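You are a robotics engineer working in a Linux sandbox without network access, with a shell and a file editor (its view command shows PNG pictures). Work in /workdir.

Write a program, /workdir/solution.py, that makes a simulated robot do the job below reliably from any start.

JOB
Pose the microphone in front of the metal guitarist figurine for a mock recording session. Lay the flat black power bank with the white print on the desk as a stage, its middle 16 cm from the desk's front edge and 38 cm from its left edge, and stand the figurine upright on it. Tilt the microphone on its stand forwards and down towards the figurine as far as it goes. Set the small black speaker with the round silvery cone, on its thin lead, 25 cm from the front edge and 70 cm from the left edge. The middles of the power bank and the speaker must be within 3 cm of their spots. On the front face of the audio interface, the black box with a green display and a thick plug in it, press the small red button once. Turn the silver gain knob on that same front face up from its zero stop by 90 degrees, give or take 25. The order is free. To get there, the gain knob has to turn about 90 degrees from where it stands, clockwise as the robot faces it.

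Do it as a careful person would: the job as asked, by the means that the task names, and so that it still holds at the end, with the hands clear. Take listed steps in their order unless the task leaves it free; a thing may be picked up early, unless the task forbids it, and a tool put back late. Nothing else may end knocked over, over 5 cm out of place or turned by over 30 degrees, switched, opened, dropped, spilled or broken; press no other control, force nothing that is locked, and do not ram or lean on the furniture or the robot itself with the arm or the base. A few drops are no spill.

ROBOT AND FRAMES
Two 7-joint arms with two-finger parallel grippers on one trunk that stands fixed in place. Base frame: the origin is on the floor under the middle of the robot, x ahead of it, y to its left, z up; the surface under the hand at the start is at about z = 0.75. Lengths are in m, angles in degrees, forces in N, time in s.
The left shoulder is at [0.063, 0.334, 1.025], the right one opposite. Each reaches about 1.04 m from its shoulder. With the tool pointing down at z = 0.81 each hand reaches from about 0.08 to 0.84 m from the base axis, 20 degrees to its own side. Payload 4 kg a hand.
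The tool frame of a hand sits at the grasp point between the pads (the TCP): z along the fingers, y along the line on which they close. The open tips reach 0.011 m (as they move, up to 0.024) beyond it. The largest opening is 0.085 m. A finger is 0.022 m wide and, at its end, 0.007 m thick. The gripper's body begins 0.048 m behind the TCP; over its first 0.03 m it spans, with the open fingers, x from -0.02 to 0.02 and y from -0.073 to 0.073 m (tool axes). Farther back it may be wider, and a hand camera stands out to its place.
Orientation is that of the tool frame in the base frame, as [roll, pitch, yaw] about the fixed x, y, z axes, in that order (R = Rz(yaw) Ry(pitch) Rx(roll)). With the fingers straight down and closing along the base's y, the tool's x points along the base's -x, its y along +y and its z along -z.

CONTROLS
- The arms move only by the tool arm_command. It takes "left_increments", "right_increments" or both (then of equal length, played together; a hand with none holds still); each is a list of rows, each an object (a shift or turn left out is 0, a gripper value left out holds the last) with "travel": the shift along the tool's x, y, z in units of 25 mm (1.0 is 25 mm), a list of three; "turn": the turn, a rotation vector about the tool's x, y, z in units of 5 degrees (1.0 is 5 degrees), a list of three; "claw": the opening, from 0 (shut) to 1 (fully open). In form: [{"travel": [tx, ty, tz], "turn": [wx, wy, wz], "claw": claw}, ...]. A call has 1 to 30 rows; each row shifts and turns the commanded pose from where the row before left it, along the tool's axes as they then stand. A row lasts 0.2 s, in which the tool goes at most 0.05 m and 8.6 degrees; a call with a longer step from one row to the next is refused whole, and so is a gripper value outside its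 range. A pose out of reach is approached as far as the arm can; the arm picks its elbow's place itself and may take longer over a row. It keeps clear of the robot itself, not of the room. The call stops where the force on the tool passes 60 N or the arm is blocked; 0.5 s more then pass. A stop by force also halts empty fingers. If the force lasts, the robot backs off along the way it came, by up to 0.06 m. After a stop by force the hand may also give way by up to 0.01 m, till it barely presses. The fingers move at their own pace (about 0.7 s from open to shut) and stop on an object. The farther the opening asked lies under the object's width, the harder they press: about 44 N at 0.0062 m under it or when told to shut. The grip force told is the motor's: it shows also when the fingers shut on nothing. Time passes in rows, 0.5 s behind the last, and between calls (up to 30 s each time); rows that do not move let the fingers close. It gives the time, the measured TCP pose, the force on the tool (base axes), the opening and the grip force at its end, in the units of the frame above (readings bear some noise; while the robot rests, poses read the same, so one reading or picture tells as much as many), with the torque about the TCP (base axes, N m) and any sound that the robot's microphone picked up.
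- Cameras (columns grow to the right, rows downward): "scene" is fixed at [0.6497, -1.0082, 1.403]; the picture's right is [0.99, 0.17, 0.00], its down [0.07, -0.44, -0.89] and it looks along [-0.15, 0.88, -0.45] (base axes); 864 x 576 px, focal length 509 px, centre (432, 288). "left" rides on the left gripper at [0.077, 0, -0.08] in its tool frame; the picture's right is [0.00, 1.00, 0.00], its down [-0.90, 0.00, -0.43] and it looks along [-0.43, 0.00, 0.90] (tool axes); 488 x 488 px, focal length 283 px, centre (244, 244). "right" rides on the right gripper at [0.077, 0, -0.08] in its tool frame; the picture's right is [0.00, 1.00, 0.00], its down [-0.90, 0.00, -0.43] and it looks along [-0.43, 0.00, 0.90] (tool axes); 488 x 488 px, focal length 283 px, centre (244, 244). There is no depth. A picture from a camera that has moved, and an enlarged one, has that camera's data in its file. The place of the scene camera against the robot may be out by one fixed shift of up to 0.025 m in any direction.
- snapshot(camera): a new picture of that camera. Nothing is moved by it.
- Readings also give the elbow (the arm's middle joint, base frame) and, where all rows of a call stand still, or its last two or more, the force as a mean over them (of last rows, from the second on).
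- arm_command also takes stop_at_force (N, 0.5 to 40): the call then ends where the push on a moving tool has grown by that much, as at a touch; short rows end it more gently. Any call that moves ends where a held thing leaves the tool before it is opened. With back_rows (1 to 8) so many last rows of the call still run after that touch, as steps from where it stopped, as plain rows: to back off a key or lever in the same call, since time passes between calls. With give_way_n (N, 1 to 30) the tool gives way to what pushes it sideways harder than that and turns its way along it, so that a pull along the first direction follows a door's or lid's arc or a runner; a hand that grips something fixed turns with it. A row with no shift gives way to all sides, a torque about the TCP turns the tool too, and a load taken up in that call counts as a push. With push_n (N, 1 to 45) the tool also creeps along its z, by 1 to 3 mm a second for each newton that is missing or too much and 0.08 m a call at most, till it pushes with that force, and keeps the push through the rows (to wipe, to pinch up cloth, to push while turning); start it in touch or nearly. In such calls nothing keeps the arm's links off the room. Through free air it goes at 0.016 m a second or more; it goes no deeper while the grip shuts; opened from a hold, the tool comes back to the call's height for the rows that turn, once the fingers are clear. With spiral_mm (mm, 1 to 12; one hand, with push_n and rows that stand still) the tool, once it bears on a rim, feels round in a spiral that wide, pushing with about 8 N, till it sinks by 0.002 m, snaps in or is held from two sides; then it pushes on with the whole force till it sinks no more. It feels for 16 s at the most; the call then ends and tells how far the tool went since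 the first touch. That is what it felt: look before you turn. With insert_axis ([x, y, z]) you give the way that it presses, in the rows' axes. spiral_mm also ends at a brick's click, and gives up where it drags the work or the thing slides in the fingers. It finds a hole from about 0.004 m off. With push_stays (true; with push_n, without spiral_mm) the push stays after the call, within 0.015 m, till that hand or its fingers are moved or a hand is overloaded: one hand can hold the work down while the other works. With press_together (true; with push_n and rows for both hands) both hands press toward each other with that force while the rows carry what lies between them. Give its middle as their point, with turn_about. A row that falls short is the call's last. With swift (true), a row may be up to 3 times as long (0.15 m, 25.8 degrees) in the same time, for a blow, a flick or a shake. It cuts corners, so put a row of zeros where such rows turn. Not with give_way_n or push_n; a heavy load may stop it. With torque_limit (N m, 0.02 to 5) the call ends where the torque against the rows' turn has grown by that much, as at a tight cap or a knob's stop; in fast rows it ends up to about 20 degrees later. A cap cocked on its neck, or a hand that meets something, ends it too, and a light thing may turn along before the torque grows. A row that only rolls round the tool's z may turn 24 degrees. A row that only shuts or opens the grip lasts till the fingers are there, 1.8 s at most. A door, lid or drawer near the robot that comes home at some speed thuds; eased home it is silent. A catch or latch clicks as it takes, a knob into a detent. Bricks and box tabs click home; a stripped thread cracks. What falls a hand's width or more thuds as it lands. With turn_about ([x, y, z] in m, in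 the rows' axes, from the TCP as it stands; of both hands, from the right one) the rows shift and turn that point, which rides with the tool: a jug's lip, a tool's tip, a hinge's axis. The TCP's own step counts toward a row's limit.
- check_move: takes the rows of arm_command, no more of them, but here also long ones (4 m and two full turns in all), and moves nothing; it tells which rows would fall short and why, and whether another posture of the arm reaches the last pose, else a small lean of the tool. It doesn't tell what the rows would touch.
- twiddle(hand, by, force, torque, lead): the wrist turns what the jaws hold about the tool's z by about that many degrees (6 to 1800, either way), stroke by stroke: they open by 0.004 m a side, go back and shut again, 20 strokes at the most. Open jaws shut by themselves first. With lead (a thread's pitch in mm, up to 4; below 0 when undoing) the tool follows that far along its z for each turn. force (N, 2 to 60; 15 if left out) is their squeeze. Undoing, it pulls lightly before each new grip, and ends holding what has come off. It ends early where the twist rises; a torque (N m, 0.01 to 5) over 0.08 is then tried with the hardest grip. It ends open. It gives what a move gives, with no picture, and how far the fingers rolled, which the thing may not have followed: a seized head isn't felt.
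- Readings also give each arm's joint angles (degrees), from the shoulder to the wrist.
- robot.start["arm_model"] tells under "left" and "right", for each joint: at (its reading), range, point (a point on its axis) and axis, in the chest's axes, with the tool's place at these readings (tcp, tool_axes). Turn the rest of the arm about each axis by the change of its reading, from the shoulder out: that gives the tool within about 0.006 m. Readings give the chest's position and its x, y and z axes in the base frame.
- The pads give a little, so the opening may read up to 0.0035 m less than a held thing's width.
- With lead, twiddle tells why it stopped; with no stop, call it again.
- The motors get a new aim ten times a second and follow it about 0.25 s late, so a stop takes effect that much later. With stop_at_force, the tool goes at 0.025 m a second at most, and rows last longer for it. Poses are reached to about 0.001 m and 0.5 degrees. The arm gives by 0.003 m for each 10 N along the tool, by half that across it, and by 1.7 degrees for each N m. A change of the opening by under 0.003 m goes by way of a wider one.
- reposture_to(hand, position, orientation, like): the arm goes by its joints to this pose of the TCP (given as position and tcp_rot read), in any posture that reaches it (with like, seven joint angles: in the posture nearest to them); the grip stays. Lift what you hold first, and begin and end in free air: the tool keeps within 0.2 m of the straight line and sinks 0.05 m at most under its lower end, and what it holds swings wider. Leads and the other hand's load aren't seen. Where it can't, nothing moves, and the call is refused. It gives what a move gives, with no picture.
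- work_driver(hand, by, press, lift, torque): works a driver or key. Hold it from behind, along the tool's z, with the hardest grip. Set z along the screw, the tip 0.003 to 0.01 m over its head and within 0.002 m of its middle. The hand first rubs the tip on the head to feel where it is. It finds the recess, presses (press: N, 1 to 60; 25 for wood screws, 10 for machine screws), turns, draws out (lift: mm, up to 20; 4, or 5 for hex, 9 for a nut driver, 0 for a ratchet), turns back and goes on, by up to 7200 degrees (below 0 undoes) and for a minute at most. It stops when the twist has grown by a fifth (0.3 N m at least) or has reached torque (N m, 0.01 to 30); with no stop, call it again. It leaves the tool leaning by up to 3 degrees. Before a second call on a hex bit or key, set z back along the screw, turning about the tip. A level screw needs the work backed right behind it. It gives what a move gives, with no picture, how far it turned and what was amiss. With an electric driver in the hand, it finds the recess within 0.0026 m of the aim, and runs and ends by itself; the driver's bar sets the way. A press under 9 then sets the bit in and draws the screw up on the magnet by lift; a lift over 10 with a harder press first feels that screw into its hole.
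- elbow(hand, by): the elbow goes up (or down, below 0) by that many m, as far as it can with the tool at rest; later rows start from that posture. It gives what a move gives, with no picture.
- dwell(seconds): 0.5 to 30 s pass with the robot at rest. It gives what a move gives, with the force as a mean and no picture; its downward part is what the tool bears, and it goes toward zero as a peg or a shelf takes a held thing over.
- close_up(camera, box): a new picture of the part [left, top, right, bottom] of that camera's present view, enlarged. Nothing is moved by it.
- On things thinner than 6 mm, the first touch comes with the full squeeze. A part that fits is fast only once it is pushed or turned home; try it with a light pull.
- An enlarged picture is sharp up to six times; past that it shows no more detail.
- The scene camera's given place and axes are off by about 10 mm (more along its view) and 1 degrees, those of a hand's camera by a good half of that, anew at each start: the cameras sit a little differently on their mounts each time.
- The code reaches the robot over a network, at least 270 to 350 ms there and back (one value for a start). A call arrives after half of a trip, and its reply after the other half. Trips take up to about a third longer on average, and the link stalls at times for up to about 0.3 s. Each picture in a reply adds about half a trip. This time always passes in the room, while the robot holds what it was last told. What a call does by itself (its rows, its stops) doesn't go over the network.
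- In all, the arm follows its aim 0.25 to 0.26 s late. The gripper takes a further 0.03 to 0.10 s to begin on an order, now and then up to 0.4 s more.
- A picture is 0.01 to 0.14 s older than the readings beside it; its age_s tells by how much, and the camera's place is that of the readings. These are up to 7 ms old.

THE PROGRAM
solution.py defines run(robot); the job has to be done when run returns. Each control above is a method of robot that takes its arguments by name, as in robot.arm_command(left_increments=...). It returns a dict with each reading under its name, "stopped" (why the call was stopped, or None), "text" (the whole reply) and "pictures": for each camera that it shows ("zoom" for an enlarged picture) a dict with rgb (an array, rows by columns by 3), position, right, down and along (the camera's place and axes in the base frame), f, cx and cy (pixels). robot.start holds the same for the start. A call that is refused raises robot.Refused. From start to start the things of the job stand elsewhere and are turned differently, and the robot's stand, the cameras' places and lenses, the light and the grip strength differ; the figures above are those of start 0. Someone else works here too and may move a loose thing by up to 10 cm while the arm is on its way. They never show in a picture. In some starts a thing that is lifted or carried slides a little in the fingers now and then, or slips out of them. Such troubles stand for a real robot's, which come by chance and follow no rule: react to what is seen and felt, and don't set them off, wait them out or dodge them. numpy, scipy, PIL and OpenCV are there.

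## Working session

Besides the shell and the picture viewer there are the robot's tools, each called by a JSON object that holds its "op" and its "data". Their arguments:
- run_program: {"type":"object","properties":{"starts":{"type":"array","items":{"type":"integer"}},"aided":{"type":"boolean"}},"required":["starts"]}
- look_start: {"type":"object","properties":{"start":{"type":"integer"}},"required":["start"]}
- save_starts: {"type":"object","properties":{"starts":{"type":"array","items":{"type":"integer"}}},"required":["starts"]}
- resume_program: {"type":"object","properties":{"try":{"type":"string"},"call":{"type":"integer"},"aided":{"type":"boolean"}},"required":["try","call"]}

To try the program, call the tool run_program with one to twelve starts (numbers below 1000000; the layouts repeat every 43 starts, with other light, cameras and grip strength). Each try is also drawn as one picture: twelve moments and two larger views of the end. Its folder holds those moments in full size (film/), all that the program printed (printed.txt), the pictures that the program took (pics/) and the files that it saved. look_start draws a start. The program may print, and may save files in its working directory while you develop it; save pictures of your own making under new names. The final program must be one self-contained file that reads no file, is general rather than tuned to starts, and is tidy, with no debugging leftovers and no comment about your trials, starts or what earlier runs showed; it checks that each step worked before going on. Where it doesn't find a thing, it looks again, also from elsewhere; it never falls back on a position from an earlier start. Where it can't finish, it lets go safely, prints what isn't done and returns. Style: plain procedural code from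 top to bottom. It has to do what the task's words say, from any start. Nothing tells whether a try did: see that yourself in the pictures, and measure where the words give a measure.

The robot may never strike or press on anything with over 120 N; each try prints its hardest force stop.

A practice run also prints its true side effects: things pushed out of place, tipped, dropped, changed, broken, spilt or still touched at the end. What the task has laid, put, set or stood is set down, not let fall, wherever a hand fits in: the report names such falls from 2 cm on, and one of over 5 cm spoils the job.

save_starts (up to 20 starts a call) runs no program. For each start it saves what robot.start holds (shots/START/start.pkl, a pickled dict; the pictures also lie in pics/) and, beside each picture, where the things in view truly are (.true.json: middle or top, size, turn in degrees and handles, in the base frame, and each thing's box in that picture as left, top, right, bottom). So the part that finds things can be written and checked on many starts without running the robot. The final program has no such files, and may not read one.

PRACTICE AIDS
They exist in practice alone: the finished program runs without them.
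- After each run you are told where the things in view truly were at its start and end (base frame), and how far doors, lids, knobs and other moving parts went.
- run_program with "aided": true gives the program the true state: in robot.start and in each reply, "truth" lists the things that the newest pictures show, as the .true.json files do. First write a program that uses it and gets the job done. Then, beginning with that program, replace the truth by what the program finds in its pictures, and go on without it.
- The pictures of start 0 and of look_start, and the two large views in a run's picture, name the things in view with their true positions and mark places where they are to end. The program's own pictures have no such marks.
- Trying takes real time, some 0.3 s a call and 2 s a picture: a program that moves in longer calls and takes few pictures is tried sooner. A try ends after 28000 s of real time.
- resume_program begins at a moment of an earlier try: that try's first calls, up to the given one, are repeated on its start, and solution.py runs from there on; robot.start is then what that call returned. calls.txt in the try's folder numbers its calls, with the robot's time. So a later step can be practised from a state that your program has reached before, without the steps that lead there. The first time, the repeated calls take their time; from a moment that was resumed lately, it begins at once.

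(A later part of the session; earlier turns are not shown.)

{"op": "run_program", "data": {"starts": [43,44,45,46,47,48,49,52,56,57,61,62], "aided": true}}

```text
start 43: the program ran to its end; ended at 599 s after 404 calls; force stops 0; side effects: figurine tipped; figurine is still touched; figurine was dropped, not set down; picture: runs/023_start43/film.png
truly, at the start (base frame, m): power bank middle [0.405, -0.089, 0.76], turned -90.0 degrees; desk front strip top [0.405, -0.35, 0.75], turned -90.0 degrees; guitarist figurine middle [0.363, -0.19, 0.839], turned 5.0 degrees; microphone middle [0.806, 0.145, 1.135], turned to -20.0 degrees (shut -25.0, open 25.0); gain knob middle [0.891, -0.153, 0.774], turned to 0.0 degrees (shut 0.0, open 270.0); small speaker middle [0.639, -0.478, 0.758], turned -139.0 degrees
truly, at the end (base frame, m): power bank middle [0.405, -0.089, 0.76], turned -90.0 degrees; desk front strip top [0.405, -0.35, 0.75], turned -90.0 degrees; guitarist figurine middle [0.227, -0.224, 0.777], turned -101.0 degrees; microphone middle [0.806, 0.145, 1.135], turned to -20.0 degrees (shut -25.0, open 25.0); phantom power button middle [0.904, -0.175, 0.774], slid to -0.0 (shut 0.0, open 0.003); gain knob middle [0.896, -0.154, 0.774], turned to 0.0 degrees (shut 0.0, open 270.0); small speaker middle [0.639, -0.478, 0.758], turned -139.0 degrees; space key middle [0.729, -0.453, 0.775], slid to -0.0 (shut 0.0, open 0.004); left alt key middle [0.72, -0.382, 0.775], slid to -0.0 (shut 0.0, open 0.004); v key middle [0.745, -0.429, 0.775], slid to -0.0 (shut 0.0, open 0.004); b key middle [0.748, -0.448, 0.775], slid to -0.0 (shut 0.0, open 0.004); c key middle [0.743, -0.411, 0.775], slid to -0.0 (shut 0.0, open 0.004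); n key middle [0.75, -0.467, 0.775], slid to -0.0 (shut 0.0, open 0.004); stubby screwdriver middle [0.6, -0.56, 0.766], turned 20.0 degrees; system key middle [0.717, -0.359, 0.775], slid to -0.0 (shut 0.0, open 0.004); x key middle [0.741, -0.392, 0.775], slid to -0.0 (shut 0.0, open 0.004)
truly, parts that move: microphone turns from -25 (shut) to 25 (open) degrees: -20 at the start, -20 to -20 on the way, -20 at the end; gain knob turns from 0 (shut) to 270 (open) degrees: 0 at the start, 0 to 0 on the way, 0 at the end; head thumb screw turns from 0 (shut) to 180 (open) degrees: 0 at the start, 0 to 0 on the way, 0 at the end; microphone pole slides from 0 (shut) to 60 (open) mm: -0 at the start, -0 to -0 on the way, -0 at the end; mute button slides from 0 (shut) to 3 (open) mm: -0 at the start, -0 to -0 on the way, -0 at the end; left alt key slides from 0 (shut) to 4 (open) mm: -0 at the start, -0 to -0 on the way, -0 at the end; system key slides from 0 (shut) to 4 (open) mm: -0 at the start, -0 to -0 on the way, -0 at the end; left control key slides from 0 (shut) to 4 (open) mm: -0 at the start, -0 to -0 on the way, -0 at the end

start 44: the program crashed; ended at 44 s after 24 calls; force stops 1, the hardest at 60 N; side effects: phantom button is still touched; picture: runs/023_start44/film.png
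truly, at the start (base frame, m): power bank middle [0.411, -0.012, 0.76], turned -90.0 degrees; desk front strip top [0.405, -0.3, 0.75], turned -90.0 degrees; guitarist figurine middle [0.452, -0.163, 0.839], turned -147.0 degrees; microphone middle [0.806, 0.195, 1.135], turned to -20.0 degrees (shut -25.0, open 25.0); gain knob middle [0.891, -0.103, 0.774], turned to 0.0 degrees (shut 0.0, open 270.0); small speaker middle [0.622, -0.339, 0.758], turned 106.0 degrees
truly, at the end (base frame, m): power bank middle [0.411, -0.012, 0.76], turned -90.0 degrees; desk front strip top [0.405, -0.3, 0.75], turned -90.0 degrees; guitarist figurine middle [0.452, -0.163, 0.839], turned -147.0 degrees; microphone middle [0.806, 0.195, 1.135], turned to -20.0 degrees (shut -25.0, open 25.0); phantom power button middle [0.902, -0.123, 0.774], slid to 0.0 (shut 0.0, open 0.003); gain knob middle [0.893, -0.103, 0.774], turned to 0.0 degrees (shut 0.0, open 270.0); small speaker middle [0.622, -0.339, 0.758], turned 106.0 degrees; coiled thin wire middle [0.882, -0.173, 0.752]; microphone plug middle [0.87, -0.062, 0.774], turned -80.0 degrees; tangled thin wire middle [0.883, -0.187, 0.754]; tangled thin wire middle [0.922, -0.185, 0.755]; thin wire middle [0.865, -0.198, 0.752]; barrel plug middle [0.797, -0.128, 0.754], turned -80.0 degrees; audio interface middle [0.955, -0.088, 0.773], turned -80.0 degrees; volume knob middle [0.946, -0.069, 0.802], turned to 0.0 degrees (shut 0.0, open 270.0); adapter cord middle [0.825, -0.197, 0.76]
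truly, parts that move: microphone turns from -25 (shut) to 25 (open) degrees: -20 at the start, -20 to -20 on the way, -20 at the end; gain knob turns from 0 (shut) to 270 (open) degrees: 0 at the start, 0 to 0 on the way, 0 at the end; head thumb screw turns from 0 (shut) to 180 (open) degrees: 0 at the start, 0 to 0 on the way, 0 at the end; microphone pole slides from 0 (shut) to 60 (open) mm: -0 at the start, -0 to -0 on the way, -0 at the end; mute button slides from 0 (shut) to 3 (open) mm: -0 at the start, -0 to -0 on the way, -0 at the end; space key slides from 0 (shut) to 4 (open) mm: -0 at the start, -0 to -0 on the way, -0 at the end; left alt key slides from 0 (shut) to 4 (open) mm: -0 at the start, -0 to -0 on the way, -0 at the end; system key slides from 0 (shut) to 4 (open) mm: -0 at the start, -0 to -0 on the way, -0 at the end
Traceback (most recent call last):
  File "solution.py", line 929, in run
    move(robot, 'right', *P(2.6), step=0.004); c = reading['text'].count('click'); ph = T('phantom')['now']
    ~~~~^^^^^^^^^^^^^^^^^^^^^^^^^^^^^^^^^^^^^
  File "solution.py", line 342, in move
    return follow(robot, hand, [(np.array(position, float), orientation)], **options)
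  File "solution.py", line 332, in follow
    raise Trouble(reading['stopped'])
<run_path>.Trouble: stopped in row 2 (right hand): the force on the tool passed its limit at 60 N (the readings are from after the stop); the commanded pose is now the measured one

start 45: the program ran to its end; ended at 689 s after 460 calls; force stops 0; side effects: figurine tipped; picture: runs/023_start45/film.png
truly, at the start (base frame, m): power bank middle [0.382, 0.151, 0.76], turned -90.0 degrees; desk front strip top [0.405, -0.35, 0.75], turned -90.0 degrees; guitarist figurine middle [0.418, -0.131, 0.839], turned -22.0 degrees; microphone middle [0.806, 0.145, 1.135], turned to -20.0 degrees (shut -25.0, open 25.0); gain knob middle [0.891, -0.153, 0.774], turned to 0.0 degrees (shut 0.0, open 270.0); small speaker middle [0.638, -0.435, 0.758], turned 33.0 degrees
truly, at the end (base frame, m): power bank middle [0.382, 0.151, 0.76], turned -90.0 degrees; desk front strip top [0.405, -0.35, 0.75], turned -90.0 degrees; guitarist figurine middle [0.365, -0.222, 0.764], turned -38.0 degrees; microphone middle [0.806, 0.145, 1.135], turned to -20.0 degrees (shut -25.0, open 25.0); phantom power button middle [0.916, -0.176, 0.774], slid to -0.0 (shut 0.0, open 0.003); gain knob middle [0.912, -0.154, 0.774], turned to 0.0 degrees (shut 0.0, open 270.0); small speaker middle [0.638, -0.435, 0.758], turned 33.0 degrees; space key middle [0.729, -0.453, 0.775], slid to -0.0 (shut 0.0, open 0.004); left alt key middle [0.72, -0.382, 0.775], slid to -0.0 (shut 0.0, open 0.004); v key middle [0.745, -0.429, 0.775], slid to -0.0 (shut 0.0, open 0.004); speaker lead middle [0.592, -0.424, 0.751]; b key middle [0.748, -0.448, 0.775], slid to -0.0 (shut 0.0, open 0.004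); c key middle [0.743, -0.411, 0.775], slid to -0.0 (shut 0.0, open 0.004); n key middle [0.75, -0.467, 0.775], slid to -0.0 (shut 0.0, open 0.004); x key middle [0.741, -0.392, 0.775], slid to -0.0 (shut 0.0, open 0.004); system key middle [0.717, -0.359, 0.775], slid to -0.0 (shut 0.0, open 0.004)
truly, parts that move: microphone turns from -25 (shut) to 25 (open) degrees: -20 at the start, -20 to -20 on the way, -20 at the end; gain knob turns from 0 (shut) to 270 (open) degrees: 0 at the start, 0 to 0.1 on the way, 0 at the end; head thumb screw turns from 0 (shut) to 180 (open) degrees: 0 at the start, 0 to 0 on the way, 0 at the end; microphone pole slides from 0 (shut) to 60 (open) mm: -0 at the start, -0 to -0 on the way, -0 at the end; mute button slides from 0 (shut) to 3 (open) mm: -0 at the start, -0 to -0 on the way, -0 at the end; left alt key slides from 0 (shut) to 4 (open) mm: -0 at the start, -0 to -0 on the way, -0 at the end; system key slides from 0 (shut) to 4 (open) mm: -0 at the start, -0 to -0 on the way, -0 at the end; left control key slides from 0 (shut) to 4 (open) mm: -0 at the start, -0 to -0 on the way, -0 at the end

start 46: the program ran to its end; ended at 582 s after 380 calls; force stops 0; side effects: figurine tipped; figurine was dropped, not set down; picture: runs/023_start46/film.png
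truly, at the start (base frame, m): power bank middle [0.375, 0.061, 0.76], turned -90.0 degrees; desk front strip top [0.405, -0.3, 0.75], turned -90.0 degrees; guitarist figurine middle [0.386, -0.118, 0.839], turned -21.0 degrees; microphone middle [0.806, 0.195, 1.135], turned to -20.0 degrees (shut -25.0, open 25.0); phantom power button middle [0.899, -0.124, 0.774], slid to -0.0 (shut 0.0, open 0.003); gain knob middle [0.891, -0.103, 0.774], turned to 0.0 degrees (shut 0.0, open 270.0); small speaker middle [0.557, -0.271, 0.758], turned -7.0 degrees
truly, at the end (base frame, m): power bank middle [0.375, 0.061, 0.76], turned -90.0 degrees; desk front strip top [0.405, -0.3, 0.75], turned -90.0 degrees; guitarist figurine middle [0.461, 0.006, 0.773], turned -47.0 degrees; microphone middle [0.806, 0.195, 1.135], turned to -20.0 degrees (shut -25.0, open 25.0); phantom power button middle [0.9, -0.125, 0.774], slid to -0.0 (shut 0.0, open 0.003); gain knob middle [0.892, -0.104, 0.774], turned to 0.0 degrees (shut 0.0, open 270.0); small speaker middle [0.557, -0.271, 0.758], turned -7.0 degrees; stubby screwdriver middle [0.6, -0.51, 0.766], turned 20.0 degrees; space key middle [0.729, -0.403, 0.775], slid to -0.0 (shut 0.0, open 0.004); right alt key middle [0.738, -0.474, 0.775], slid to -0.0 (shut 0.0, open 0.004); function key middle [0.741, -0.497, 0.775], slid to -0.0 (shut 0.0, open 0.004); m key middle [0.752, -0.436, 0.775], slid to -0.0 (shut 0.0, open 0.004); n key middle [0.75, -0.417, 0.775], slid to -0.0 (shut 0.0, open 0.004); comma key middle [0.754, -0.455, 0.775], slid to -0.0 (shut 0.0, open 0.004); b key middle [0.748, -0.398, 0.775], slid to -0.0 (shut 0.0, open 0.004); mute button middle [0.596, 0.115, 0.781], slid to -0.0 (shut 0.0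, open 0.003)
truly, parts that move: microphone turns from -25 (shut) to 25 (open) degrees: -20 at the start, -20 to -20 on the way, -20 at the end; phantom power button slides from 0 (shut) to 3 (open) mm: -0 at the start, -0 to 2.8 on the way, -0 at the end; gain knob turns from 0 (shut) to 270 (open) degrees: 0 at the start, 0 to 0 on the way, 0 at the end; head thumb screw turns from 0 (shut) to 180 (open) degrees: 0 at the start, 0 to 0 on the way, 0 at the end; microphone pole slides from 0 (shut) to 60 (open) mm: -0 at the start, -0 to -0 on the way, -0 at the end; mute button slides from 0 (shut) to 3 (open) mm: -0 at the start, -0 to -0 on the way, -0 at the end; left alt key slides from 0 (shut) to 4 (open) mm: -0 at the start, -0 to -0 on the way, -0 at the end; system key slides from 0 (shut) to 4 (open) mm: -0 at the start, -0 to -0 on the way, -0 at the end

start 47: the program ran to its end; ended at 689 s after 468 calls; force stops 0; side effects: figurine tipped; picture: runs/023_start47/film.png
truly, at the start (base frame, m): power bank middle [0.434, 0.112, 0.76], turned -90.0 degrees; desk front strip top [0.455, -0.25, 0.75], turned -90.0 degrees; guitarist figurine middle [0.391, -0.044, 0.839], turned -63.0 degrees; microphone middle [0.856, 0.245, 1.135], turned to -20.0 degrees (shut -25.0, open 25.0); gain knob middle [0.941, -0.053, 0.774], turned to 0.0 degrees (shut 0.0, open 270.0); small speaker middle [0.655, -0.202, 0.758], turned 100.0 degrees
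truly, at the end (base frame, m): power bank middle [0.434, 0.112, 0.76], turned -90.0 degrees; desk front strip top [0.455, -0.25, 0.75], turned -90.0 degrees; guitarist figurine middle [0.499, -0.019, 0.773], turned -73.0 degrees; microphone middle [0.856, 0.245, 1.135], turned to -20.0 degrees (shut -25.0, open 25.0); phantom power button middle [0.961, -0.077, 0.774], slid to -0.0 (shut 0.0, open 0.003); gain knob middle [0.954, -0.056, 0.774], turned to 0.0 degrees (shut 0.0, open 270.0); small speaker middle [0.655, -0.202, 0.758], turned 100.0 degrees; stubby screwdriver middle [0.65, -0.46, 0.766], turned 20.0 degrees; pen middle [0.66, -0.55, 0.755], turned -20.0 degrees; right alt key middle [0.788, -0.424, 0.775], slid to -0.0 (shut 0.0, open 0.004); function key middle [0.791, -0.447, 0.775], slid to -0.0 (shut 0.0, open 0.004); menu key middle [0.793, -0.471, 0.775], slid to -0.0 (shut 0.0, open 0.004); right control key middle [0.796, -0.494, 0.775], slid to -0.0 (shut 0.0, open 0.004); space key middle [0.779, -0.353, 0.775], slid to -0.0 (shut 0.0, open 0.004); full stop key middle [0.807, -0.424, 0.775], slid to -0.0 (shut 0.0, open 0.004); slash key middle [0.809, -0.443, 0.775], slid to -0.0 (shut 0.0, open 0.004)
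truly, parts that move: microphone turns from -25 (shut) to 25 (open) degrees: -20 at the start, -20 to -20 on the way, -20 at the end; gain knob turns from 0 (shut) to 270 (open) degrees: 0 at the start, 0 to 0 on the way, 0 at the end; head thumb screw turns from 0 (shut) to 180 (open) degrees: 0 at the start, 0 to 0 on the way, 0 at the end; mute button slides from 0 (shut) to 3 (open) mm: -0 at the start, -0 to -0 on the way, -0 at the end; microphone pole slides from 0 (shut) to 60 (open) mm: -0 at the start, -0 to -0 on the way, -0 at the end; space key slides from 0 (shut) to 4 (open) mm: -0 at the start, -0 to -0 on the way, -0 at the end; left alt key slides from 0 (shut) to 4 (open) mm: -0 at the start, -0 to -0 on the way, -0 at the end; right alt key slides from 0 (shut) to 4 (open) mm: -0 at the start, -0 to -0 on the way, -0 at the end

start 48: the program ran to its end; ended at 603 s after 418 calls; force stops 0; side effects: figurine tipped; figurine was dropped, not set down; picture: runs/023_start48/film.png
truly, at the start (base frame, m): power bank middle [0.398, -0.034, 0.76], turned -90.0 degrees; desk front strip top [0.405, -0.3, 0.75], turned -90.0 degrees; guitarist figurine middle [0.404, -0.139, 0.839], turned 4.0 degrees; microphone middle [0.806, 0.195, 1.135], turned to -20.0 degrees (shut -25.0, open 25.0); phantom power button middle [0.899, -0.124, 0.774], slid to -0.0 (shut 0.0, open 0.003); gain knob middle [0.891, -0.103, 0.774], turned to 0.0 degrees (shut 0.0, open 270.0); small speaker middle [0.657, -0.205, 0.758], turned -99.0 degrees
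truly, at the end (base frame, m): power bank middle [0.398, -0.034, 0.76], turned -90.0 degrees; desk front strip top [0.405, -0.3, 0.75], turned -90.0 degrees; guitarist figurine middle [0.363, -0.007, 0.783], turned 3.0 degrees; microphone middle [0.806, 0.195, 1.135], turned to -20.0 degrees (shut -25.0, open 25.0); phantom power button middle [0.9, -0.131, 0.774], slid to -0.0 (shut 0.0, open 0.003); gain knob middle [0.893, -0.109, 0.774], turned to 0.0 degrees (shut 0.0, open 270.0); small speaker middle [0.657, -0.205, 0.758], turned -99.0 degrees; stubby screwdriver middle [0.6, -0.51, 0.766], turned 20.0 degrees; space key middle [0.729, -0.403, 0.775], slid to -0.0 (shut 0.0, open 0.004); right alt key middle [0.738, -0.474, 0.775], slid to -0.0 (shut 0.0, open 0.004); function key middle [0.741, -0.497, 0.775], slid to -0.0 (shut 0.0, open 0.004); m key middle [0.752, -0.436, 0.775], slid to -0.0 (shut 0.0, open 0.004); n key middle [0.75, -0.417, 0.775], slid to -0.0 (shut 0.0, open 0.004); comma key middle [0.754, -0.455, 0.775], slid to -0.0 (shut 0.0, open 0.004); b key middle [0.748, -0.398, 0.775], slid to -0.0 (shut 0.0, open 0.004); full stop key middle [0.757, -0.474, 0.775], slid to -0.0 (shut 0.0, open 0.004)
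truly, parts that move: microphone turns from -25 (shut) to 25 (open) degrees: -20 at the start, -20 to -20 on the way, -20 at the end; phantom power button slides from 0 (shut) to 3 (open) mm: -0 at the start, -0 to 2.9 on the way, -0 at the end; gain knob turns from 0 (shut) to 270 (open) degrees: 0 at the start, 0 to 0 on the way, 0 at the end; head thumb screw turns from 0 (shut) to 180 (open) degrees: 0 at the start, 0 to 0 on the way, 0 at the end; microphone pole slides from 0 (shut) to 60 (open) mm: -0 at the start, -0 to -0 on the way, -0 at the end; mute button slides from 0 (shut) to 3 (open) mm: -0 at the start, -0 to -0 on the way, -0 at the end; space key slides from 0 (shut) to 4 (open) mm: -0 at the start, -0 to -0 on the way, -0 at the end; left alt key slides from 0 (shut) to 4 (open) mm: -0 at the start, -0 to -0 on the way, -0 at the end

start 49: the program crashed; ended at 566 s after 407 calls; force stops 0; side effects: interface was pushed out of place; picture: runs/023_start49/film.png
truly, at the start (base frame, m): power bank middle [0.403, -0.016, 0.76], turned -90.0 degrees; desk front strip top [0.405, -0.3, 0.75], turned -90.0 degrees; guitarist figurine middle [0.43, -0.147, 0.839], turned -124.0 degrees; microphone middle [0.806, 0.195, 1.135], turned to -20.0 degrees (shut -25.0, open 25.0); phantom power button middle [0.899, -0.124, 0.774], slid to -0.0 (shut 0.0, open 0.003); gain knob middle [0.891, -0.103, 0.774], turned to 0.0 degrees (shut 0.0, open 270.0); small speaker middle [0.68, -0.197, 0.758], turned 145.0 degrees
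truly, at the end (base frame, m): power bank middle [0.403, -0.016, 0.76], turned -90.0 degrees; desk front strip top [0.405, -0.3, 0.75], turned -90.0 degrees; guitarist figurine middle [0.43, -0.142, 0.839], turned -152.0 degrees; microphone middle [0.806, 0.195, 1.135], turned to -20.0 degrees (shut -25.0, open 25.0); phantom power button middle [0.931, -0.137, 0.774], slid to -0.0 (shut 0.0, open 0.003); gain knob middle [0.931, -0.115, 0.774], turned to 0.0 degrees (shut 0.0, open 270.0); small speaker middle [0.68, -0.197, 0.758], turned 145.0 degrees; jack plug middle [0.61, -0.108, 0.755], turned -91.0 degrees; patch cable middle [0.657, -0.048, 0.753]; plush toy middle [0.631, 0.028, 0.771]; speaker lead middle [0.687, -0.244, 0.751]; mute button middle [0.596, 0.115, 0.781], slid to -0.0 (shut 0.0, open 0.003); red wire middle [0.713, -0.238, 0.762]; left control key middle [0.715, -0.285, 0.775], slid to -0.0 (shut 0.0, open 0.004); mute box middle [0.601, 0.124, 0.764], turned -74.0 degrees; stubby screwdriver middle [0.6, -0.51, 0.766], turned 20.0 degrees
truly, parts that move: microphone turns from -25 (shut) to 25 (open) degrees: -20 at the start, -20 to -20 on the way, -20 at the end; phantom power button slides from 0 (shut) to 3 (open) mm: -0 at the start, -0 to 2.9 on the way, -0 at the end; gain knob turns from 0 (shut) to 270 (open) degrees: 0 at the start, 0 to 0 on the way, 0 at the end; head thumb screw turns from 0 (shut) to 180 (open) degrees: 0 at the start, 0 to 0 on the way, 0 at the end; microphone pole slides from 0 (shut) to 60 (open) mm: -0 at the start, -0 to -0 on the way, -0 at the end; mute button slides from 0 (shut) to 3 (open) mm: -0 at the start, -0 to -0 on the way, -0 at the end; system key slides from 0 (shut) to 4 (open) mm: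 -0 at the start, -0 to -0 on the way, -0 at the end; left control key slides from 0 (shut) to 4 (open) mm: -0 at the start, -0 to -0 on the way, -0 at the end
Traceback (most recent call last):
  File "solution.py", line 944, in run
    move(robot, h, p + lift * UP, step=0.01)
    ~~~~^^^^^^^^^^^^^^^^^^^^^^^^^^^^^^^^^^^^
  File "solution.py", line 342, in move
    return follow(robot, hand, [(np.array(position, float), orientation)], **options)
  File "solution.py", line 332, in follow
    raise Trouble(reading['stopped'])
<run_path>.Trouble: stopped in row 4 (left hand): the held thing left the tool; the commanded pose is now the measured one

start 52: the program ran to its end; ended at 635 s after 432 calls; force stops 0; side effects: figurine tipped; figurine was dropped, not set down; picture: runs/023_start52/film.png
truly, at the start (base frame, m): power bank middle [0.47, 0.161, 0.76], turned -90.0 degrees; desk front strip top [0.455, -0.25, 0.75], turned -90.0 degrees; guitarist figurine middle [0.478, -0.099, 0.839], turned 89.0 degrees; microphone middle [0.856, 0.245, 1.135], turned to -20.0 degrees (shut -25.0, open 25.0); gain knob middle [0.941, -0.053, 0.774], turned to 0.0 degrees (shut 0.0, open 270.0); small speaker middle [0.612, -0.25, 0.758], turned 69.0 degrees
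truly, at the end (base frame, m): power bank middle [0.47, 0.161, 0.76], turned -90.0 degrees; desk front strip top [0.455, -0.25, 0.75], turned -90.0 degrees; guitarist figurine middle [0.604, -0.135, 0.764], turned 76.0 degrees; microphone middle [0.856, 0.245, 1.135], turned to -20.0 degrees (shut -25.0, open 25.0); phantom power button middle [0.965, -0.078, 0.774], slid to -0.0 (shut 0.0, open 0.003); gain knob middle [0.959, -0.057, 0.774], turned to 0.0 degrees (shut 0.0, open 270.0); small speaker middle [0.612, -0.25, 0.758], turned 69.0 degrees; stubby screwdriver middle [0.65, -0.46, 0.766], turned 20.0 degrees; pen middle [0.66, -0.55, 0.755], turned -20.0 degrees; right alt key middle [0.788, -0.424, 0.775], slid to -0.0 (shut 0.0, open 0.004); function key middle [0.791, -0.447, 0.775], slid to -0.0 (shut 0.0, open 0.004); menu key middle [0.793, -0.471, 0.775], slid to -0.0 (shut 0.0, open 0.004); right control key middle [0.796, -0.494, 0.775], slid to -0.0 (shut 0.0, open 0.004); space key middle [0.779, -0.353, 0.775], slid to -0.0 (shut 0.0, open 0.004); full stop key middle [0.807, -0.424, 0.775], slid to -0.0 (shut 0.0, open 0.004); slash key middle [0.809, -0.443, 0.775], slid to -0.0 (shut 0.0, open 0.004)
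truly, parts that move: microphone turns from -25 (shut) to 25 (open) degrees: -20 at the start, -20 to -20 on the way, -20 at the end; gain knob turns from 0 (shut) to 270 (open) degrees: 0 at the start, 0 to 0 on the way, 0 at the end; mute button slides from 0 (shut) to 3 (open) mm: -0 at the start, -0 to -0 on the way, -0 at the end; head thumb screw turns from 0 (shut) to 180 (open) degrees: 0 at the start, 0 to 0 on the way, 0 at the end; microphone pole slides from 0 (shut) to 60 (open) mm: -0 at the start, -0 to -0 on the way, -0 at the end; space key slides from 0 (shut) to 4 (open) mm: -0 at the start, -0 to -0 on the way, -0 at the end; left control key slides from 0 (shut) to 4 (open) mm: -0 at the start, -0 to -0 on the way, -0 at the end; left shift key slides from 0 (shut) to 4 (open) mm: -0 at the start, -0 to -0 on the way, -0 at the end

start 56: the program ran to its end; ended at 679 s after 466 calls; force stops 0; side effects: figurine tipped; picture: runs/023_start56/film.png
truly, at the start (base frame, m): power bank middle [0.4, 0.149, 0.76], turned -90.0 degrees; desk front strip top [0.405, -0.25, 0.75], turned -90.0 degrees; guitarist figurine middle [0.396, 0.041, 0.839], turned -48.0 degrees; microphone middle [0.806, 0.245, 1.135], turned to -20.0 degrees (shut -25.0, open 25.0); gain knob middle [0.891, -0.053, 0.774], turned to 0.0 degrees (shut 0.0, open 270.0); small speaker middle [0.57, -0.339, 0.758], turned 7.0 degrees
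truly, at the end (base frame, m): power bank middle [0.4, 0.149, 0.76], turned -90.0 degrees; desk front strip top [0.405, -0.25, 0.75], turned -90.0 degrees; guitarist figurine middle [0.499, 0.091, 0.776], turned -67.0 degrees; microphone middle [0.806, 0.245, 1.135], turned to -20.0 degrees (shut -25.0, open 25.0); phantom power button middle [0.914, -0.082, 0.774], slid to -0.0 (shut 0.0, open 0.003); gain knob middle [0.912, -0.06, 0.774], turned to 0.0 degrees (shut 0.0, open 270.0); small speaker middle [0.57, -0.339, 0.758], turned 7.0 degrees; stubby screwdriver middle [0.6, -0.46, 0.766], turned 20.0 degrees; function key middle [0.741, -0.447, 0.775], slid to -0.0 (shut 0.0, open 0.004); right alt key middle [0.738, -0.424, 0.775], slid to -0.0 (shut 0.0, open 0.004); menu key middle [0.743, -0.471, 0.775], slid to -0.0 (shut 0.0, open 0.004); right control key middle [0.746, -0.494, 0.775], slid to -0.0 (shut 0.0, open 0.004); slash key middle [0.759, -0.443, 0.775], slid to -0.0 (shut 0.0, open 0.004); full stop key middle [0.757, -0.424, 0.775], slid to -0.0 (shut 0.0, open 0.004); pen middle [0.61, -0.55, 0.755], turned -20.0 degrees; comma key middle [0.754, -0.405, 0.775], slid to -0.0 (shut 0.0, open 0.004)
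truly, parts that move: microphone turns from -25 (shut) to 25 (open) degrees: -20 at the start, -20 to -20 on the way, -20 at the end; gain knob turns from 0 (shut) to 270 (open) degrees: 0 at the start, 0 to 0.4 on the way, 0 at the end; head thumb screw turns from 0 (shut) to 180 (open) degrees: 0 at the start, 0 to 0 on the way, 0 at the end; microphone pole slides from 0 (shut) to 60 (open) mm: -0 at the start, -0 to -0 on the way, -0 at the end; mute button slides from 0 (shut) to 3 (open) mm: -0 at the start, -0 to -0 on the way, -0 at the end; space key slides from 0 (shut) to 4 (open) mm: -0 at the start, -0 to -0 on the way, -0 at the end; right alt key slides from 0 (shut) to 4 (open) mm: -0 at the start, -0 to -0 on the way, -0 at the end; left control key slides from 0 (shut) to 4 (open) mm: -0 at the start, -0 to -0 on the way, -0 at the end

start 57: the program crashed; ended at 544 s after 393 calls; force stops 0; side effects: none; picture: runs/023_start57/film.png
truly, at the start (base frame, m): power bank middle [0.368, 0.189, 0.76], turned -90.0 degrees; desk front strip top [0.405, -0.25, 0.75], turned -90.0 degrees; guitarist figurine middle [0.398, 0.019, 0.839], turned 53.0 degrees; microphone middle [0.806, 0.245, 1.135], turned to -20.0 degrees (shut -25.0, open 25.0); gain knob middle [0.891, -0.053, 0.774], turned to 0.0 degrees (shut 0.0, open 270.0); small speaker middle [0.607, -0.263, 0.758], turned -24.0 degrees
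truly, at the end (base frame, m): power bank middle [0.368, 0.189, 0.76], turned -90.0 degrees; desk front strip top [0.405, -0.25, 0.75], turned -90.0 degrees; guitarist figurine middle [0.402, 0.009, 0.839], turned 28.0 degrees; microphone middle [0.806, 0.245, 1.135], turned to -20.0 degrees (shut -25.0, open 25.0); phantom power button middle [0.9, -0.075, 0.774], slid to -0.0 (shut 0.0, open 0.003); gain knob middle [0.892, -0.054, 0.774], turned to 0.2 degrees (shut 0.0, open 270.0); small speaker middle [0.607, -0.263, 0.758], turned -24.0 degrees; jack plug middle [0.61, -0.058, 0.755], turned -91.0 degrees; mute button middle [0.596, 0.165, 0.781], slid to -0.0 (shut 0.0, open 0.003); plush toy middle [0.631, 0.078, 0.771]; mute box middle [0.601, 0.174, 0.764], turned -74.0 degrees; patch cable middle [0.657, 0.002, 0.753]; stubby screwdriver middle [0.6, -0.46, 0.766], turned 20.0 degrees; speaker lead middle [0.591, -0.218, 0.752]; space key middle [0.729, -0.353, 0.775], slid to -0.0 (shut 0.0, open 0.004); right alt key middle [0.738, -0.424, 0.775], slid to -0.0 (shut 0.0, open 0.004)
truly, parts that move: microphone turns from -25 (shut) to 25 (open) degrees: -20 at the start, -20 to -20 on the way, -20 at the end; gain knob turns from 0 (shut) to 270 (open) degrees: 0 at the start, 0 to 0.2 on the way, 0.2 at the end; head thumb screw turns from 0 (shut) to 180 (open) degrees: 0 at the start, 0 to 0 on the way, 0 at the end; microphone pole slides from 0 (shut) to 60 (open) mm: -0 at the start, -0 to -0 on the way, -0 at the end; mute button slides from 0 (shut) to 3 (open) mm: -0 at the start, -0 to -0 on the way, -0 at the end; space key slides from 0 (shut) to 4 (open) mm: -0 at the start, -0 to -0 on the way, -0 at the end; v key slides from 0 (shut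) to 4 (open) mm: -0 at the start, -0 to -0 on the way, -0 at the end; right alt key slides from 0 (shut) to 4 (open) mm: -0 at the start, -0 to -0 on the way, -0 at the end
Traceback (most recent call last):
  File "solution.py", line 944, in run
    move(robot, h, p + lift * UP, step=0.01)
    ~~~~^^^^^^^^^^^^^^^^^^^^^^^^^^^^^^^^^^^^
  File "solution.py", line 342, in move
    return follow(robot, hand, [(np.array(position, float), orientation)], **options)
  File "solution.py", line 332, in follow
    raise Trouble(reading['stopped'])
<run_path>.Trouble: stopped in row 4 (left hand): the held thing left the tool; the commanded pose is now the measured one

start 61: the program crashed; ended at 611 s after 443 calls; force stops 0; side effects: figurine tipped; picture: runs/023_start61/film.png
truly, at the start (base frame, m): power bank middle [0.42, 0.07, 0.76], turned -90.0 degrees; desk front strip top [0.455, -0.35, 0.75], turned -90.0 degrees; guitarist figurine middle [0.447, -0.178, 0.839], turned -76.0 degrees; microphone middle [0.856, 0.145, 1.135], turned to -20.0 degrees (shut -25.0, open 25.0); gain knob middle [0.941, -0.153, 0.774], turned to 0.0 degrees (shut 0.0, open 270.0); small speaker middle [0.735, -0.18, 0.758], turned 30.0 degrees
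truly, at the end (base frame, m): power bank middle [0.42, 0.07, 0.76], turned -90.0 degrees; desk front strip top [0.455, -0.35, 0.75], turned -90.0 degrees; guitarist figurine middle [0.547, -0.289, 0.773], turned -128.0 degrees; microphone middle [0.856, 0.145, 1.135], turned to -20.0 degrees (shut -25.0, open 25.0); phantom power button middle [0.95, -0.174, 0.774], slid to -0.0 (shut 0.0, open 0.003); gain knob middle [0.942, -0.153, 0.774], turned to 0.0 degrees (shut 0.0, open 270.0); small speaker middle [0.735, -0.18, 0.758], turned 30.0 degrees; jack plug middle [0.66, -0.158, 0.755], turned -91.0 degrees; speaker lead middle [0.689, -0.166, 0.752]; patch cable middle [0.707, -0.098, 0.754]; plush toy middle [0.681, -0.022, 0.771]; red wire middle [0.763, -0.288, 0.762]; left control key middle [0.765, -0.335, 0.775], slid to -0.0 (shut 0.0, open 0.004); system key middle [0.767, -0.359, 0.775], slid to -0.0 (shut 0.0, open 0.004); left shift key middle [0.785, -0.342, 0.776], slid to -0.0 (shut 0.0, open 0.004); left alt key middle [0.77, -0.382, 0.775], slid to -0.0 (shut 0.0, open 0.004)
truly, parts that move: microphone turns from -25 (shut) to 25 (open) degrees: -20 at the start, -20 to -20 on the way, -20 at the end; gain knob turns from 0 (shut) to 270 (open) degrees: 0 at the start, 0 to 0 on the way, 0 at the end; mute button slides from 0 (shut) to 3 (open) mm: -0 at the start, -0 to -0 on the way, -0 at the end; head thumb screw turns from 0 (shut) to 180 (open) degrees: 0 at the start, 0 to 0 on the way, 0 at the end; left alt key slides from 0 (shut) to 4 (open) mm: -0 at the start, -0 to -0 on the way, -0 at the end; system key slides from 0 (shut) to 4 (open) mm: -0 at the start, -0 to -0 on the way, -0 at the end; left control key slides from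 0 (shut) to 4 (open) mm: -0 at the start, -0 to -0 on the way, -0 at the end; space key slides from 0 (shut) to 4 (open) mm: -0 at the start, -0 to -0 on the way, -0 at the end
Traceback (most recent call last):
  File "solution.py", line 961, in run
    go_home(R, h); survey(R)
    ~~~~~~~^^^^^^
  File "solution.py", line 383, in go_home
    rise(robot, hand)
    ~~~~^^^^^^^^^^^^^
  File "solution.py", line 371, in rise
    move(robot, hand, position + min(0.065, CLEAR_Z - position[2]) * UP, step=0.02)
    ~~~~^^^^^^^^^^^^^^^^^^^^^^^^^^^^^^^^^^^^^^^^^^^^^^^^^^^^^^^^^^^^^^^^^^^^^^^^^^^
  File "solution.py", line 342, in move
    return follow(robot, hand, [(np.array(position, float), orientation)], **options)
  File "solution.py", line 335, in follow
    raise Trouble(f'the {hand} hand fell short')
<run_path>.Trouble: the left hand fell short

start 62: the program ran to its end; ended at 702 s after 466 calls; force stops 0; side effects: figurine tipped; picture: runs/023_start62/film.png
truly, at the start (base frame, m): power bank middle [0.345, 0.127, 0.76], turned -90.0 degrees; desk front strip top [0.355, -0.25, 0.75], turned -90.0 degrees; guitarist figurine middle [0.387, -0.037, 0.839], turned 145.0 degrees; microphone middle [0.756, 0.245, 1.135], turned to -20.0 degrees (shut -25.0, open 25.0); gain knob middle [0.841, -0.053, 0.774], turned to 0.0 degrees (shut 0.0, open 270.0); small speaker middle [0.584, -0.129, 0.758], turned -160.0 degrees
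truly, at the end (base frame, m): power bank middle [0.345, 0.127, 0.76], turned -90.0 degrees; desk front strip top [0.355, -0.25, 0.75], turned -90.0 degrees; guitarist figurine middle [0.446, -0.194, 0.773], turned -128.0 degrees; microphone middle [0.756, 0.245, 1.135], turned to -20.0 degrees (shut -25.0, open 25.0); phantom power button middle [0.851, -0.074, 0.774], slid to -0.0 (shut 0.0, open 0.003); gain knob middle [0.843, -0.054, 0.774], turned to 0.0 degrees (shut 0.0, open 270.0); small speaker middle [0.584, -0.129, 0.758], turned -160.0 degrees; function key middle [0.691, -0.447, 0.775], slid to -0.0 (shut 0.0, open 0.004); right alt key middle [0.688, -0.424, 0.775], slid to -0.0 (shut 0.0, open 0.004); menu key middle [0.693, -0.471, 0.775], slid to -0.0 (shut 0.0, open 0.004); right control key middle [0.696, -0.494, 0.775], slid to -0.0 (shut 0.0, open 0.004); slash key middle [0.709, -0.443, 0.775], slid to -0.0 (shut 0.0, open 0.004); full stop key middle [0.707, -0.424, 0.775], slid to -0.0 (shut 0.0, open 0.004); comma key middle [0.704, -0.405, 0.775], slid to -0.0 (shut 0.0, open 0.004); right shift key middle [0.713, -0.478, 0.776], slid to -0.0 (shut 0.0, open 0.004); m key middle [0.702, -0.386, 0.775], slid to -0.0 (shut 0.0, open 0.004)
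truly, parts that move: microphone turns from -25 (shut) to 25 (open) degrees: -20 at the start, -20 to -20 on the way, -20 at the end; gain knob turns from 0 (shut) to 270 (open) degrees: 0 at the start, 0 to 0 on the way, 0 at the end; head thumb screw turns from 0 (shut) to 180 (open) degrees: 0 at the start, 0 to 0 on the way, 0 at the end; microphone pole slides from 0 (shut) to 60 (open) mm: -0 at the start, -0 to -0 on the way, -0 at the end; mute button slides from 0 (shut) to 3 (open) mm: -0 at the start, -0 to -0 on the way, -0 at the end; space key slides from 0 (shut) to 4 (open) mm: -0 at the start, -0 to -0 on the way, -0 at the end; phantom power button slides from 0 (shut) to 3 (open) mm: -0 at the start, -0 to 3 on the way, -0 at the end; left control key slides from 0 (shut) to 4 (open) mm: -0 at the start, -0 to -0 on the way, -0 at the end
```

```bash
cd /workdir/runs; cat 023*/stat.txt | grep BTN | awk '{print $2,$3,$5}' | sort | uniq -c; grep -h -E "BAD|clicks [023]" 023*/stat.txt; for r in 023*; do echo $r $(grep DROP $r/stat.txt | awk '{printf "%s:%s ", $2,$NF}'); grep -E "PUSHED|LYING" $r/stat.txt | cut -c1-250; done
```

```text
      1 A BAD 0
      2 A BAD 1
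      3 A BAD 2
      1 A BAD 3
      1 A BAD 4
      9 A OK 0
     69 A OK 1
      2 A OK 2
      1 B BAD 0
      2 B BAD 1
      1 B BAD 4
     10 B OK 0
     69 B OK 1
      3 B OK 2
      2 B OK 3
      1 C BAD 0
      5 C BAD 1
     14 C BAD 2
      1 C BAD 3
      1 C BAD 4
      2 C OK 0
     57 C OK 1
      5 C OK 2
      2 C OK 4
BTN C BAD clicks 2 lit 1  [0.5 0.  0.  0.2]
BTN A OK clicks 0 lit 0 0.0017 [1.3 0.1 0.  0.2]
BTN A OK clicks 0 lit 1 0.0013 [ 0.1  0.7  0.  -0. ]
BTN A OK clicks 0 lit 0 0.001 [1.  0.4 0.  0.1]
BTN B OK clicks 2 lit 0  [ 3.6 -1.   0.   1. ]
BTN C BAD clicks 2 lit 0  [ 5.3  3.   0.  -4.7]
BTN C BAD clicks 4 lit 0  [ 2.9 -3.4  0.  -3.3]
BTN A BAD clicks 2 lit 1 0.002 [ 0.5 -0.1  0.   0. ]
BTN C BAD clicks 3 lit 0  [ 2.7 -1.1  0.  -2.6]
BTN A OK clicks 2 lit 1 0.0027 [ 3.4  0.4  0.  -0.8]
BTN A OK clicks 0 lit 0 0.0016 [-0.6 -1.5  0.   0.4]
BTN B OK clicks 0 lit 1  [ 0.7 -0.1  0.   0.1]
BTN A OK clicks 0 lit 1 0.0014 [0.7 0.2 0.  0.1]
BTN C OK clicks 0 lit 1  [ 0.8  0.4  0.  -0.1]
BTN B OK clicks 0 lit 1  [ 0.3  1.   0.  -0.1]
BTN B OK clicks 0 lit 0  [-0.6 -0.2  0.   0. ]
BTN A BAD clicks 2 lit 0 0.0022 [-0.7  0.2  0.   0.2]
BTN B BAD clicks 1 lit 1  [-1.1 -0.9  0.   0.1]
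BTN C BAD clicks 2 lit 1  [0.9 0.5 0.  0.2]
BTN C BAD clicks 2 lit 1  [ 4.9  0.3  0.  -4.3]
BTN C OK clicks 0 lit 0  [0.5 0.4 0.  0. ]
BTN A BAD clicks 2 lit 0 0.0009 [ 4.4 -2.1  0.  -3.5]
BTN B OK clicks 0 lit 1  [0.3 0.5 0.  0.1]
BTN C BAD clicks 1 lit 1  [ 0.5 -0.3  0.   0.1]
BTN B OK clicks 0 lit 0  [ 1.1  0.6  0.  -0. ]
BTN A BAD clicks 3 lit 1 0.0029 [ 1.2 -0.7  0.   0.8]
BTN C BAD clicks 2 lit 1  [-0.  -1.6  0.  -1.9]
BTN A OK clicks 0 lit 0 0.0016 [0.3 0.3 0.  0. ]
BTN C BAD clicks 1 lit 0  [ 0.3 -1.2  0.   1. ]
BTN B OK clicks 0 lit 0  [ 0.3 -0.   0.  -0. ]
BTN C OK clicks 2 lit 1  [ 0.5 -1.8  0.  -3.9]
BTN A BAD clicks 0 lit 1 0.0012 [ 0.2 -0.4  0.   0.2]
BTN C BAD clicks 2 lit 0  [ 7.4  9.7  0.  -8.6]
BTN B OK clicks 2 lit 0  [ 4.6 -3.5  0.  -1.9]
BTN C BAD clicks 2 lit 0  [ 9.1 -1.6  0.  -6.5]
BTN B OK clicks 2 lit 1  [ 3.9 -4.6  0.  -3.7]
BTN C OK clicks 2 lit 0  [ 2.5 -2.4  0.   1.6]
BTN C BAD clicks 2 lit 1  [ 2.6 -3.5  0.   0.4]
BTN A BAD clicks 4 lit 1 0.0009 [ 3.  -1.6  0.  -1.9]
BTN C BAD clicks 1 lit 0  [ 0.1 -0.4  0.   0.7]
BTN B BAD clicks 4 lit 1  [ 0.7 -1.2  0.   1.4]
BTN C BAD clicks 2 lit 0  [ 4.7 -4.6  0.  -4.6]
BTN C BAD clicks 2 lit 1  [ 4.7 -1.2  0.  -2.2]
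BTN A OK clicks 0 lit 0 0.0015 [0.8 0.2 0.  0.1]
BTN C OK clicks 2 lit 0  [ 3.7 -2.   0.  -0.8]
BTN C BAD clicks 1 lit 1  [ 1.1 -0.6  0.   0.5]
BTN A BAD clicks 1 lit 0 0.0021 [ 0.2  0.3  0.  -0.4]
BTN B OK clicks 3 lit 1  [ 2.1 -0.6  0.  -1. ]
BTN C BAD clicks 2 lit 1  [  9.7  -1.2   0.  -11.9]
BTN B OK clicks 3 lit 1  [ 0.2 -2.   0.   0.9]
BTN A OK clicks 2 lit 1 0.0012 [ 2.9 -4.2  0.  -3.4]
BTN C OK clicks 2 lit 0  [ 3.5 -1.1  0.  -1.3]
BTN B BAD clicks 1 lit 0  [-3.5 -2.3  0.  -0.8]
BTN C OK clicks 2 lit 1  [ 0.7  3.7  0.  -1.1]
BTN C BAD clicks 2 lit 1  [ 1.3 -0.   0.   1.3]
BTN C BAD clicks 2 lit 0  [-0.1 -0.2  0.   0.5]
BTN B OK clicks 0 lit 0  [ 0.1 -0.2  0.   0.2]
BTN C BAD clicks 1 lit 0  [ 0.1  0.3  0.  -0.2]
BTN A BAD clicks 1 lit 0 0.0022 [0.2 0.1 0.  0.1]
BTN C BAD clicks 2 lit 1  [0.2 0.1 0.  0.2]
BTN B OK clicks 0 lit 1  [ 0.3 -0.1  0.  -0. ]
BTN B BAD clicks 0 lit 0  [ 0.6  0.7  0.  -0.1]
BTN B OK clicks 0 lit 0  [-0.1  0.2  0.   0.1]
BTN A OK clicks 0 lit 0 0.0014 [ 0.1 -0.7  0.   0. ]
BTN C BAD clicks 0 lit 1  [ 1.5  0.4  0.  -0.1]
BTN A OK clicks 0 lit 0 0.0014 [ 1.3  0.3  0.  -0. ]
BTN B OK clicks 0 lit 0  [-0.3  0.3  0.  -0. ]
023_start43 0.015:0 0.015:0 0.015:0 0.015:0 0.015:0 0.015:0 0.034:0 0.034:0 0.034:0 0.034:101
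LYING {'name': 'guitarist figurine', 'centre': [0.227, -0.224, 0.777], 'size': [0.104, 0.069, 0.177], 'yaw': -101.0, 'tilt': 101, 'foot_top_z': [0.7, 0.854]}
023_start44
023_start45 0.015:0 0.015:0 0.015:0 0.015:0 0.015:0 0.015:0 0.034:0 0.034:0 0.034:0 0.034:0 0.034:0 0.034:0 0.034:0 0.034:0
PUSHED 15.88976583259317
LYING {'name': 'guitarist figurine', 'centre': [0.365, -0.222, 0.764], 'size': [0.104, 0.069, 0.177], 'yaw': -38.0, 'tilt': 93, 'foot_top_z': [0.706, 0.821]}
023_start46 0.015:0 0.015:0 0.015:0 0.015:0 0.015:0 0.015:0 0.034:0 0.034:0 0.034:93
LYING {'name': 'guitarist figurine', 'centre': [0.461, 0.006, 0.773], 'size': [0.104, 0.069, 0.177], 'yaw': -47.0, 'tilt': 93, 'foot_top_z': [0.716, 0.831]}
023_start47 0.015:0 0.015:0 0.015:0 0.015:0 0.015:0 0.015:0 0.034:0 0.034:0 0.034:0 0.034:0 0.034:0 0.034:0 0.034:0 0.034:0
PUSHED -14.531775779766775
LYING {'name': 'guitarist figurine', 'centre': [0.499, -0.019, 0.773], 'size': [0.104, 0.069, 0.177], 'yaw': -73.0, 'tilt': 93, 'foot_top_z': [0.716, 0.831]}
023_start48 0.015:0 0.015:0 0.015:0 0.015:0 0.015:0 0.015:0 0.034:0 0.034:0 0.034:0 0.034:0 0.034:97
LYING {'name': 'guitarist figurine', 'centre': [0.363, -0.007, 0.783], 'size': [0.104, 0.069, 0.177], 'yaw': 3.0, 'tilt': 97, 'foot_top_z': [0.71, 0.855]}
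023_start49 0.015:0 0.015:0 0.015:0 0.015:0 0.015:0 0.015:0 0.034:0 0.034:0 0.034:0 0.034:0 0.034:0 0.034:0
023_start52 0.015:0 0.015:0 0.015:0 0.015:0 0.015:0 0.015:0 0.034:0 0.034:0 0.034:0 0.034:0 0.034:0 0.034:93
LYING {'name': 'guitarist figurine', 'centre': [0.604, -0.135, 0.764], 'size': [0.104, 0.069, 0.177], 'yaw': 76.0, 'tilt': 93, 'foot_top_z': [0.706, 0.821]}
023_start56 0.015:0 0.015:0 0.015:0 0.015:0 0.015:0 0.015:0 0.034:0 0.034:0 0.034:0 0.034:0 0.034:0 0.034:0 0.034:0 0.034:0
PUSHED 12.463004007175229
LYING {'name': 'guitarist figurine', 'centre': [0.499, 0.091, 0.776], 'size': [0.104, 0.069, 0.177], 'yaw': -67.0, 'tilt': 94, 'foot_top_z': [0.714, 0.837]}
023_start57 0.015:0 0.015:0 0.015:0 0.015:0 0.015:0 0.015:0 0.034:0 0.034:0 0.034:0 0.034:0 0.034:0 0.034:0
023_start61 0.015:0 0.015:0 0.015:0 0.015:0 0.015:0 0.015:0 0.034:0 0.034:0 0.034:0 0.034:0 0.034:0 0.034:0 0.034:0 0.034:0
PUSHED -47.813012946330524
023_start62 0.015:0 0.015:0 0.015:0 0.015:0 0.015:0 0.015:0 0.034:0 0.034:0 0.034:0 0.034:0 0.034:0 0.034:0 0.034:0 0.034:0
PUSHED -46.440384953952126
LYING {'name': 'guitarist figurine', 'centre': [0.446, -0.194, 0.773], 'size': [0.104, 0.069, 0.177], 'yaw': -128.0, 'tilt': 93, 'foot_top_z': [0.716, 0.831]}
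```

```bash
cd /workdir/runs; for r in 023*; do echo $r $(grep BTN $r/stat.txt | awk '{printf "%s%s%s ", $2, ($3=="OK"?"":"!"), $5}'); done; cd ../dev; ls ../runs/023_start44/ ../runs/023_start44/film; for r in 010 011 012 013; do echo $r; grep -E "^\{|poke|STEPS|TAPS" ../runs/${r}_start5/log.txt | cut -c1-230 | head -14; done
```

```text
023_start43 A1 B1 C1 A1 B1 C4 A1 B1 C1 A1 B1 C1 B1 C!2 A0 B1 C1 A0 B1 C1 A0 B1 C1 A1
023_start44
023_start45 A1 B2 C!2 A1 B1 C!4 A1 B1 C1 A!2 B1 C!3 B1 C1 A2 B1 C1 A1 B1 C1 A1 B1 C1 A1
023_start46 A1 B1 C1 A0 B0 C1 A0 B1 C0 A1 B1 C1 B1 C1 A1 B1 C1 A1 B0 C1 A1 B0 C1 A1
023_start47 A!2 B1 C1 A1 B!1 C!2 A1 B1 C!2 A1 B1 C1 B1 C0 A!2 B0 C!1 A1 B1 C1 A1 B0 C1 A!3
023_start48 A1 B1 C1 A1 B1 C1 A1 B1 C1 A1 B1 C!2 B1 C1 A0 B1 C1 A1 B1 C!1 A1 B0 C2 A!0
023_start49 A1 B1 C!2 A1 B2 C!2 A1 B1 C1 A1 B2 C2 B1 C!2 A!4 B1 C!1 A1 B!4 C1 A1 B1 C!2 A1
023_start52 A1 B1 C1 A1 B1 C!2 A0 B1 C2 A1 B1 C1 B1 C4 A1 B1 C1 A1 B1 C1 A1 B1 C!1 A1
023_start56 A!1 B3 C!2 A1 B3 C1 A2 B1 C1 A1 B1 C2 B1 C1 A1 B1 C1 A1 B!1 C2 A1 B1 C!2 A1
023_start57 A1 B1 C!2 A1 B0 C!1 A!1 B1 C!2 A1 B0 C1 B1 C1 A1 B1 C1 A1 B!0 C1 A1 B1 C1 A1
023_start61 A1 B0 C1 A0 B1 C!0 A1 B1 C1 A1 B1 C1 B1 C1 A0 B1 C1 A1 B1 C1 A1 B1 C1 A1
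023_start62 A1 B1 C1 A1 B1 C1 A1 B1 C1 A1 B1 C1 B1 C1 A1 B0 C1 A1 B1 C1 A1 B1 C1 A1
../runs/023_start44/:
002_get_bearings.pkl
004_get_bearings.pkl
006_get_bearings-lookout_views.pkl
008_get_bearings-lookout_views.pkl
010_get_bearings-lookout_views.pkl
012_get_bearings-lookout_views.pkl
calls.txt
film
film.png
log.txt
pics
printed.txt
solution.py
stat.txt

../runs/023_start44/film:
00_0s.png
01_7s.png
02_7s.png
03_14s.png
04_22s.png
05_22s.png
06_28s.png
07_28s.png
08_35s.png
09_40s.png
10_40s.png
11_44s.png
010
011
012
013
{} 0.0 0.0 0.3 1.0 1.7 2.0* 2.9 still 2.9 wiggle 2.4 1.9 2.2 | out 0 [ 1.8  2.2 -0.9] [0.898, -0.102, 0.774]
{} 0.0 0.2 0.7 1.4 2.3* still 2.2 wiggle 1.7 2.2 1.8 | out 0 [0.3 0.7 1. ] [0.898, -0.102, 0.774]
{'y': -3.5} 0.0 0.0 0.3 0.8 1.6 2.2* still 2.1 wiggle 2.2 1.9 2.1 | out 0 [ 1.7 -4.5  1.1] [0.898, -0.102, 0.774]
{'y': -3.5} 0.0 0.0 0.0 1.0 1.2 1.8 1.8* 2.8 still 2.7 wiggle 2.6 2.4 2.4 | out 0 [ 2.3 -3.7 -1.4] [0.899, -0.103, 0.774]
{'z': -2} 0.0 0.0 0.0 0.2 1.1 1.3 1.8 2.0* 2.9 still 2.8 wiggle 3.0 2.7 2.4 | out 0 [ 2.   0.9 -3.8] [0.9, -0.103, 0.774]
{'z': -2} 0.0 0.0 0.5 0.5 1.6 2.0* 2.8 still 2.8 wiggle 2.1 2.7 1.7 | out 0 [ 1.2  1.2 -3.3] [0.901, -0.103, 0.774]
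{'z': 2} 0.0 0.0 0.0 0.6 1.3 1.5 2.0* 2.7 still 2.7 wiggle 2.2* 2.4 1.4 | out 0 [2.2 0.4 4.5] [0.901, -0.103, 0.774]
{'z': 2} 0.0 0.1 0.2 1.3 1.2 2.0* 2.3 still 2.5 wiggle 2.3 2.0 2.5 | out 0 [1.7 0.6 2.2] [0.901, -0.103, 0.774]
{'y': -6, 'yaw': -6} 0.4 0.6 1.2 1.4 2.1* 2.7 still 2.7 wiggle 3.0 2.4 2.7 | out 0 [ 2.9 -5.2 -2.2] [0.902, -0.103, 0.774]
{'y': -6, 'yaw': -6} 0.0 0.0 0.5 1.1 1.7 2.5* still 2.4 wiggle 2.3 2.6 3.0 | out 0 [ 2.6 -6.1 -0.3] [0.902, -0.103, 0.774]
poke 2.0 1 0 1 1 1 0 1 1 [0.902, -0.103, 0.774]
poke 3.5 2 1 2 1 2 1 1 2 [0.917, -0.103, 0.774]
```

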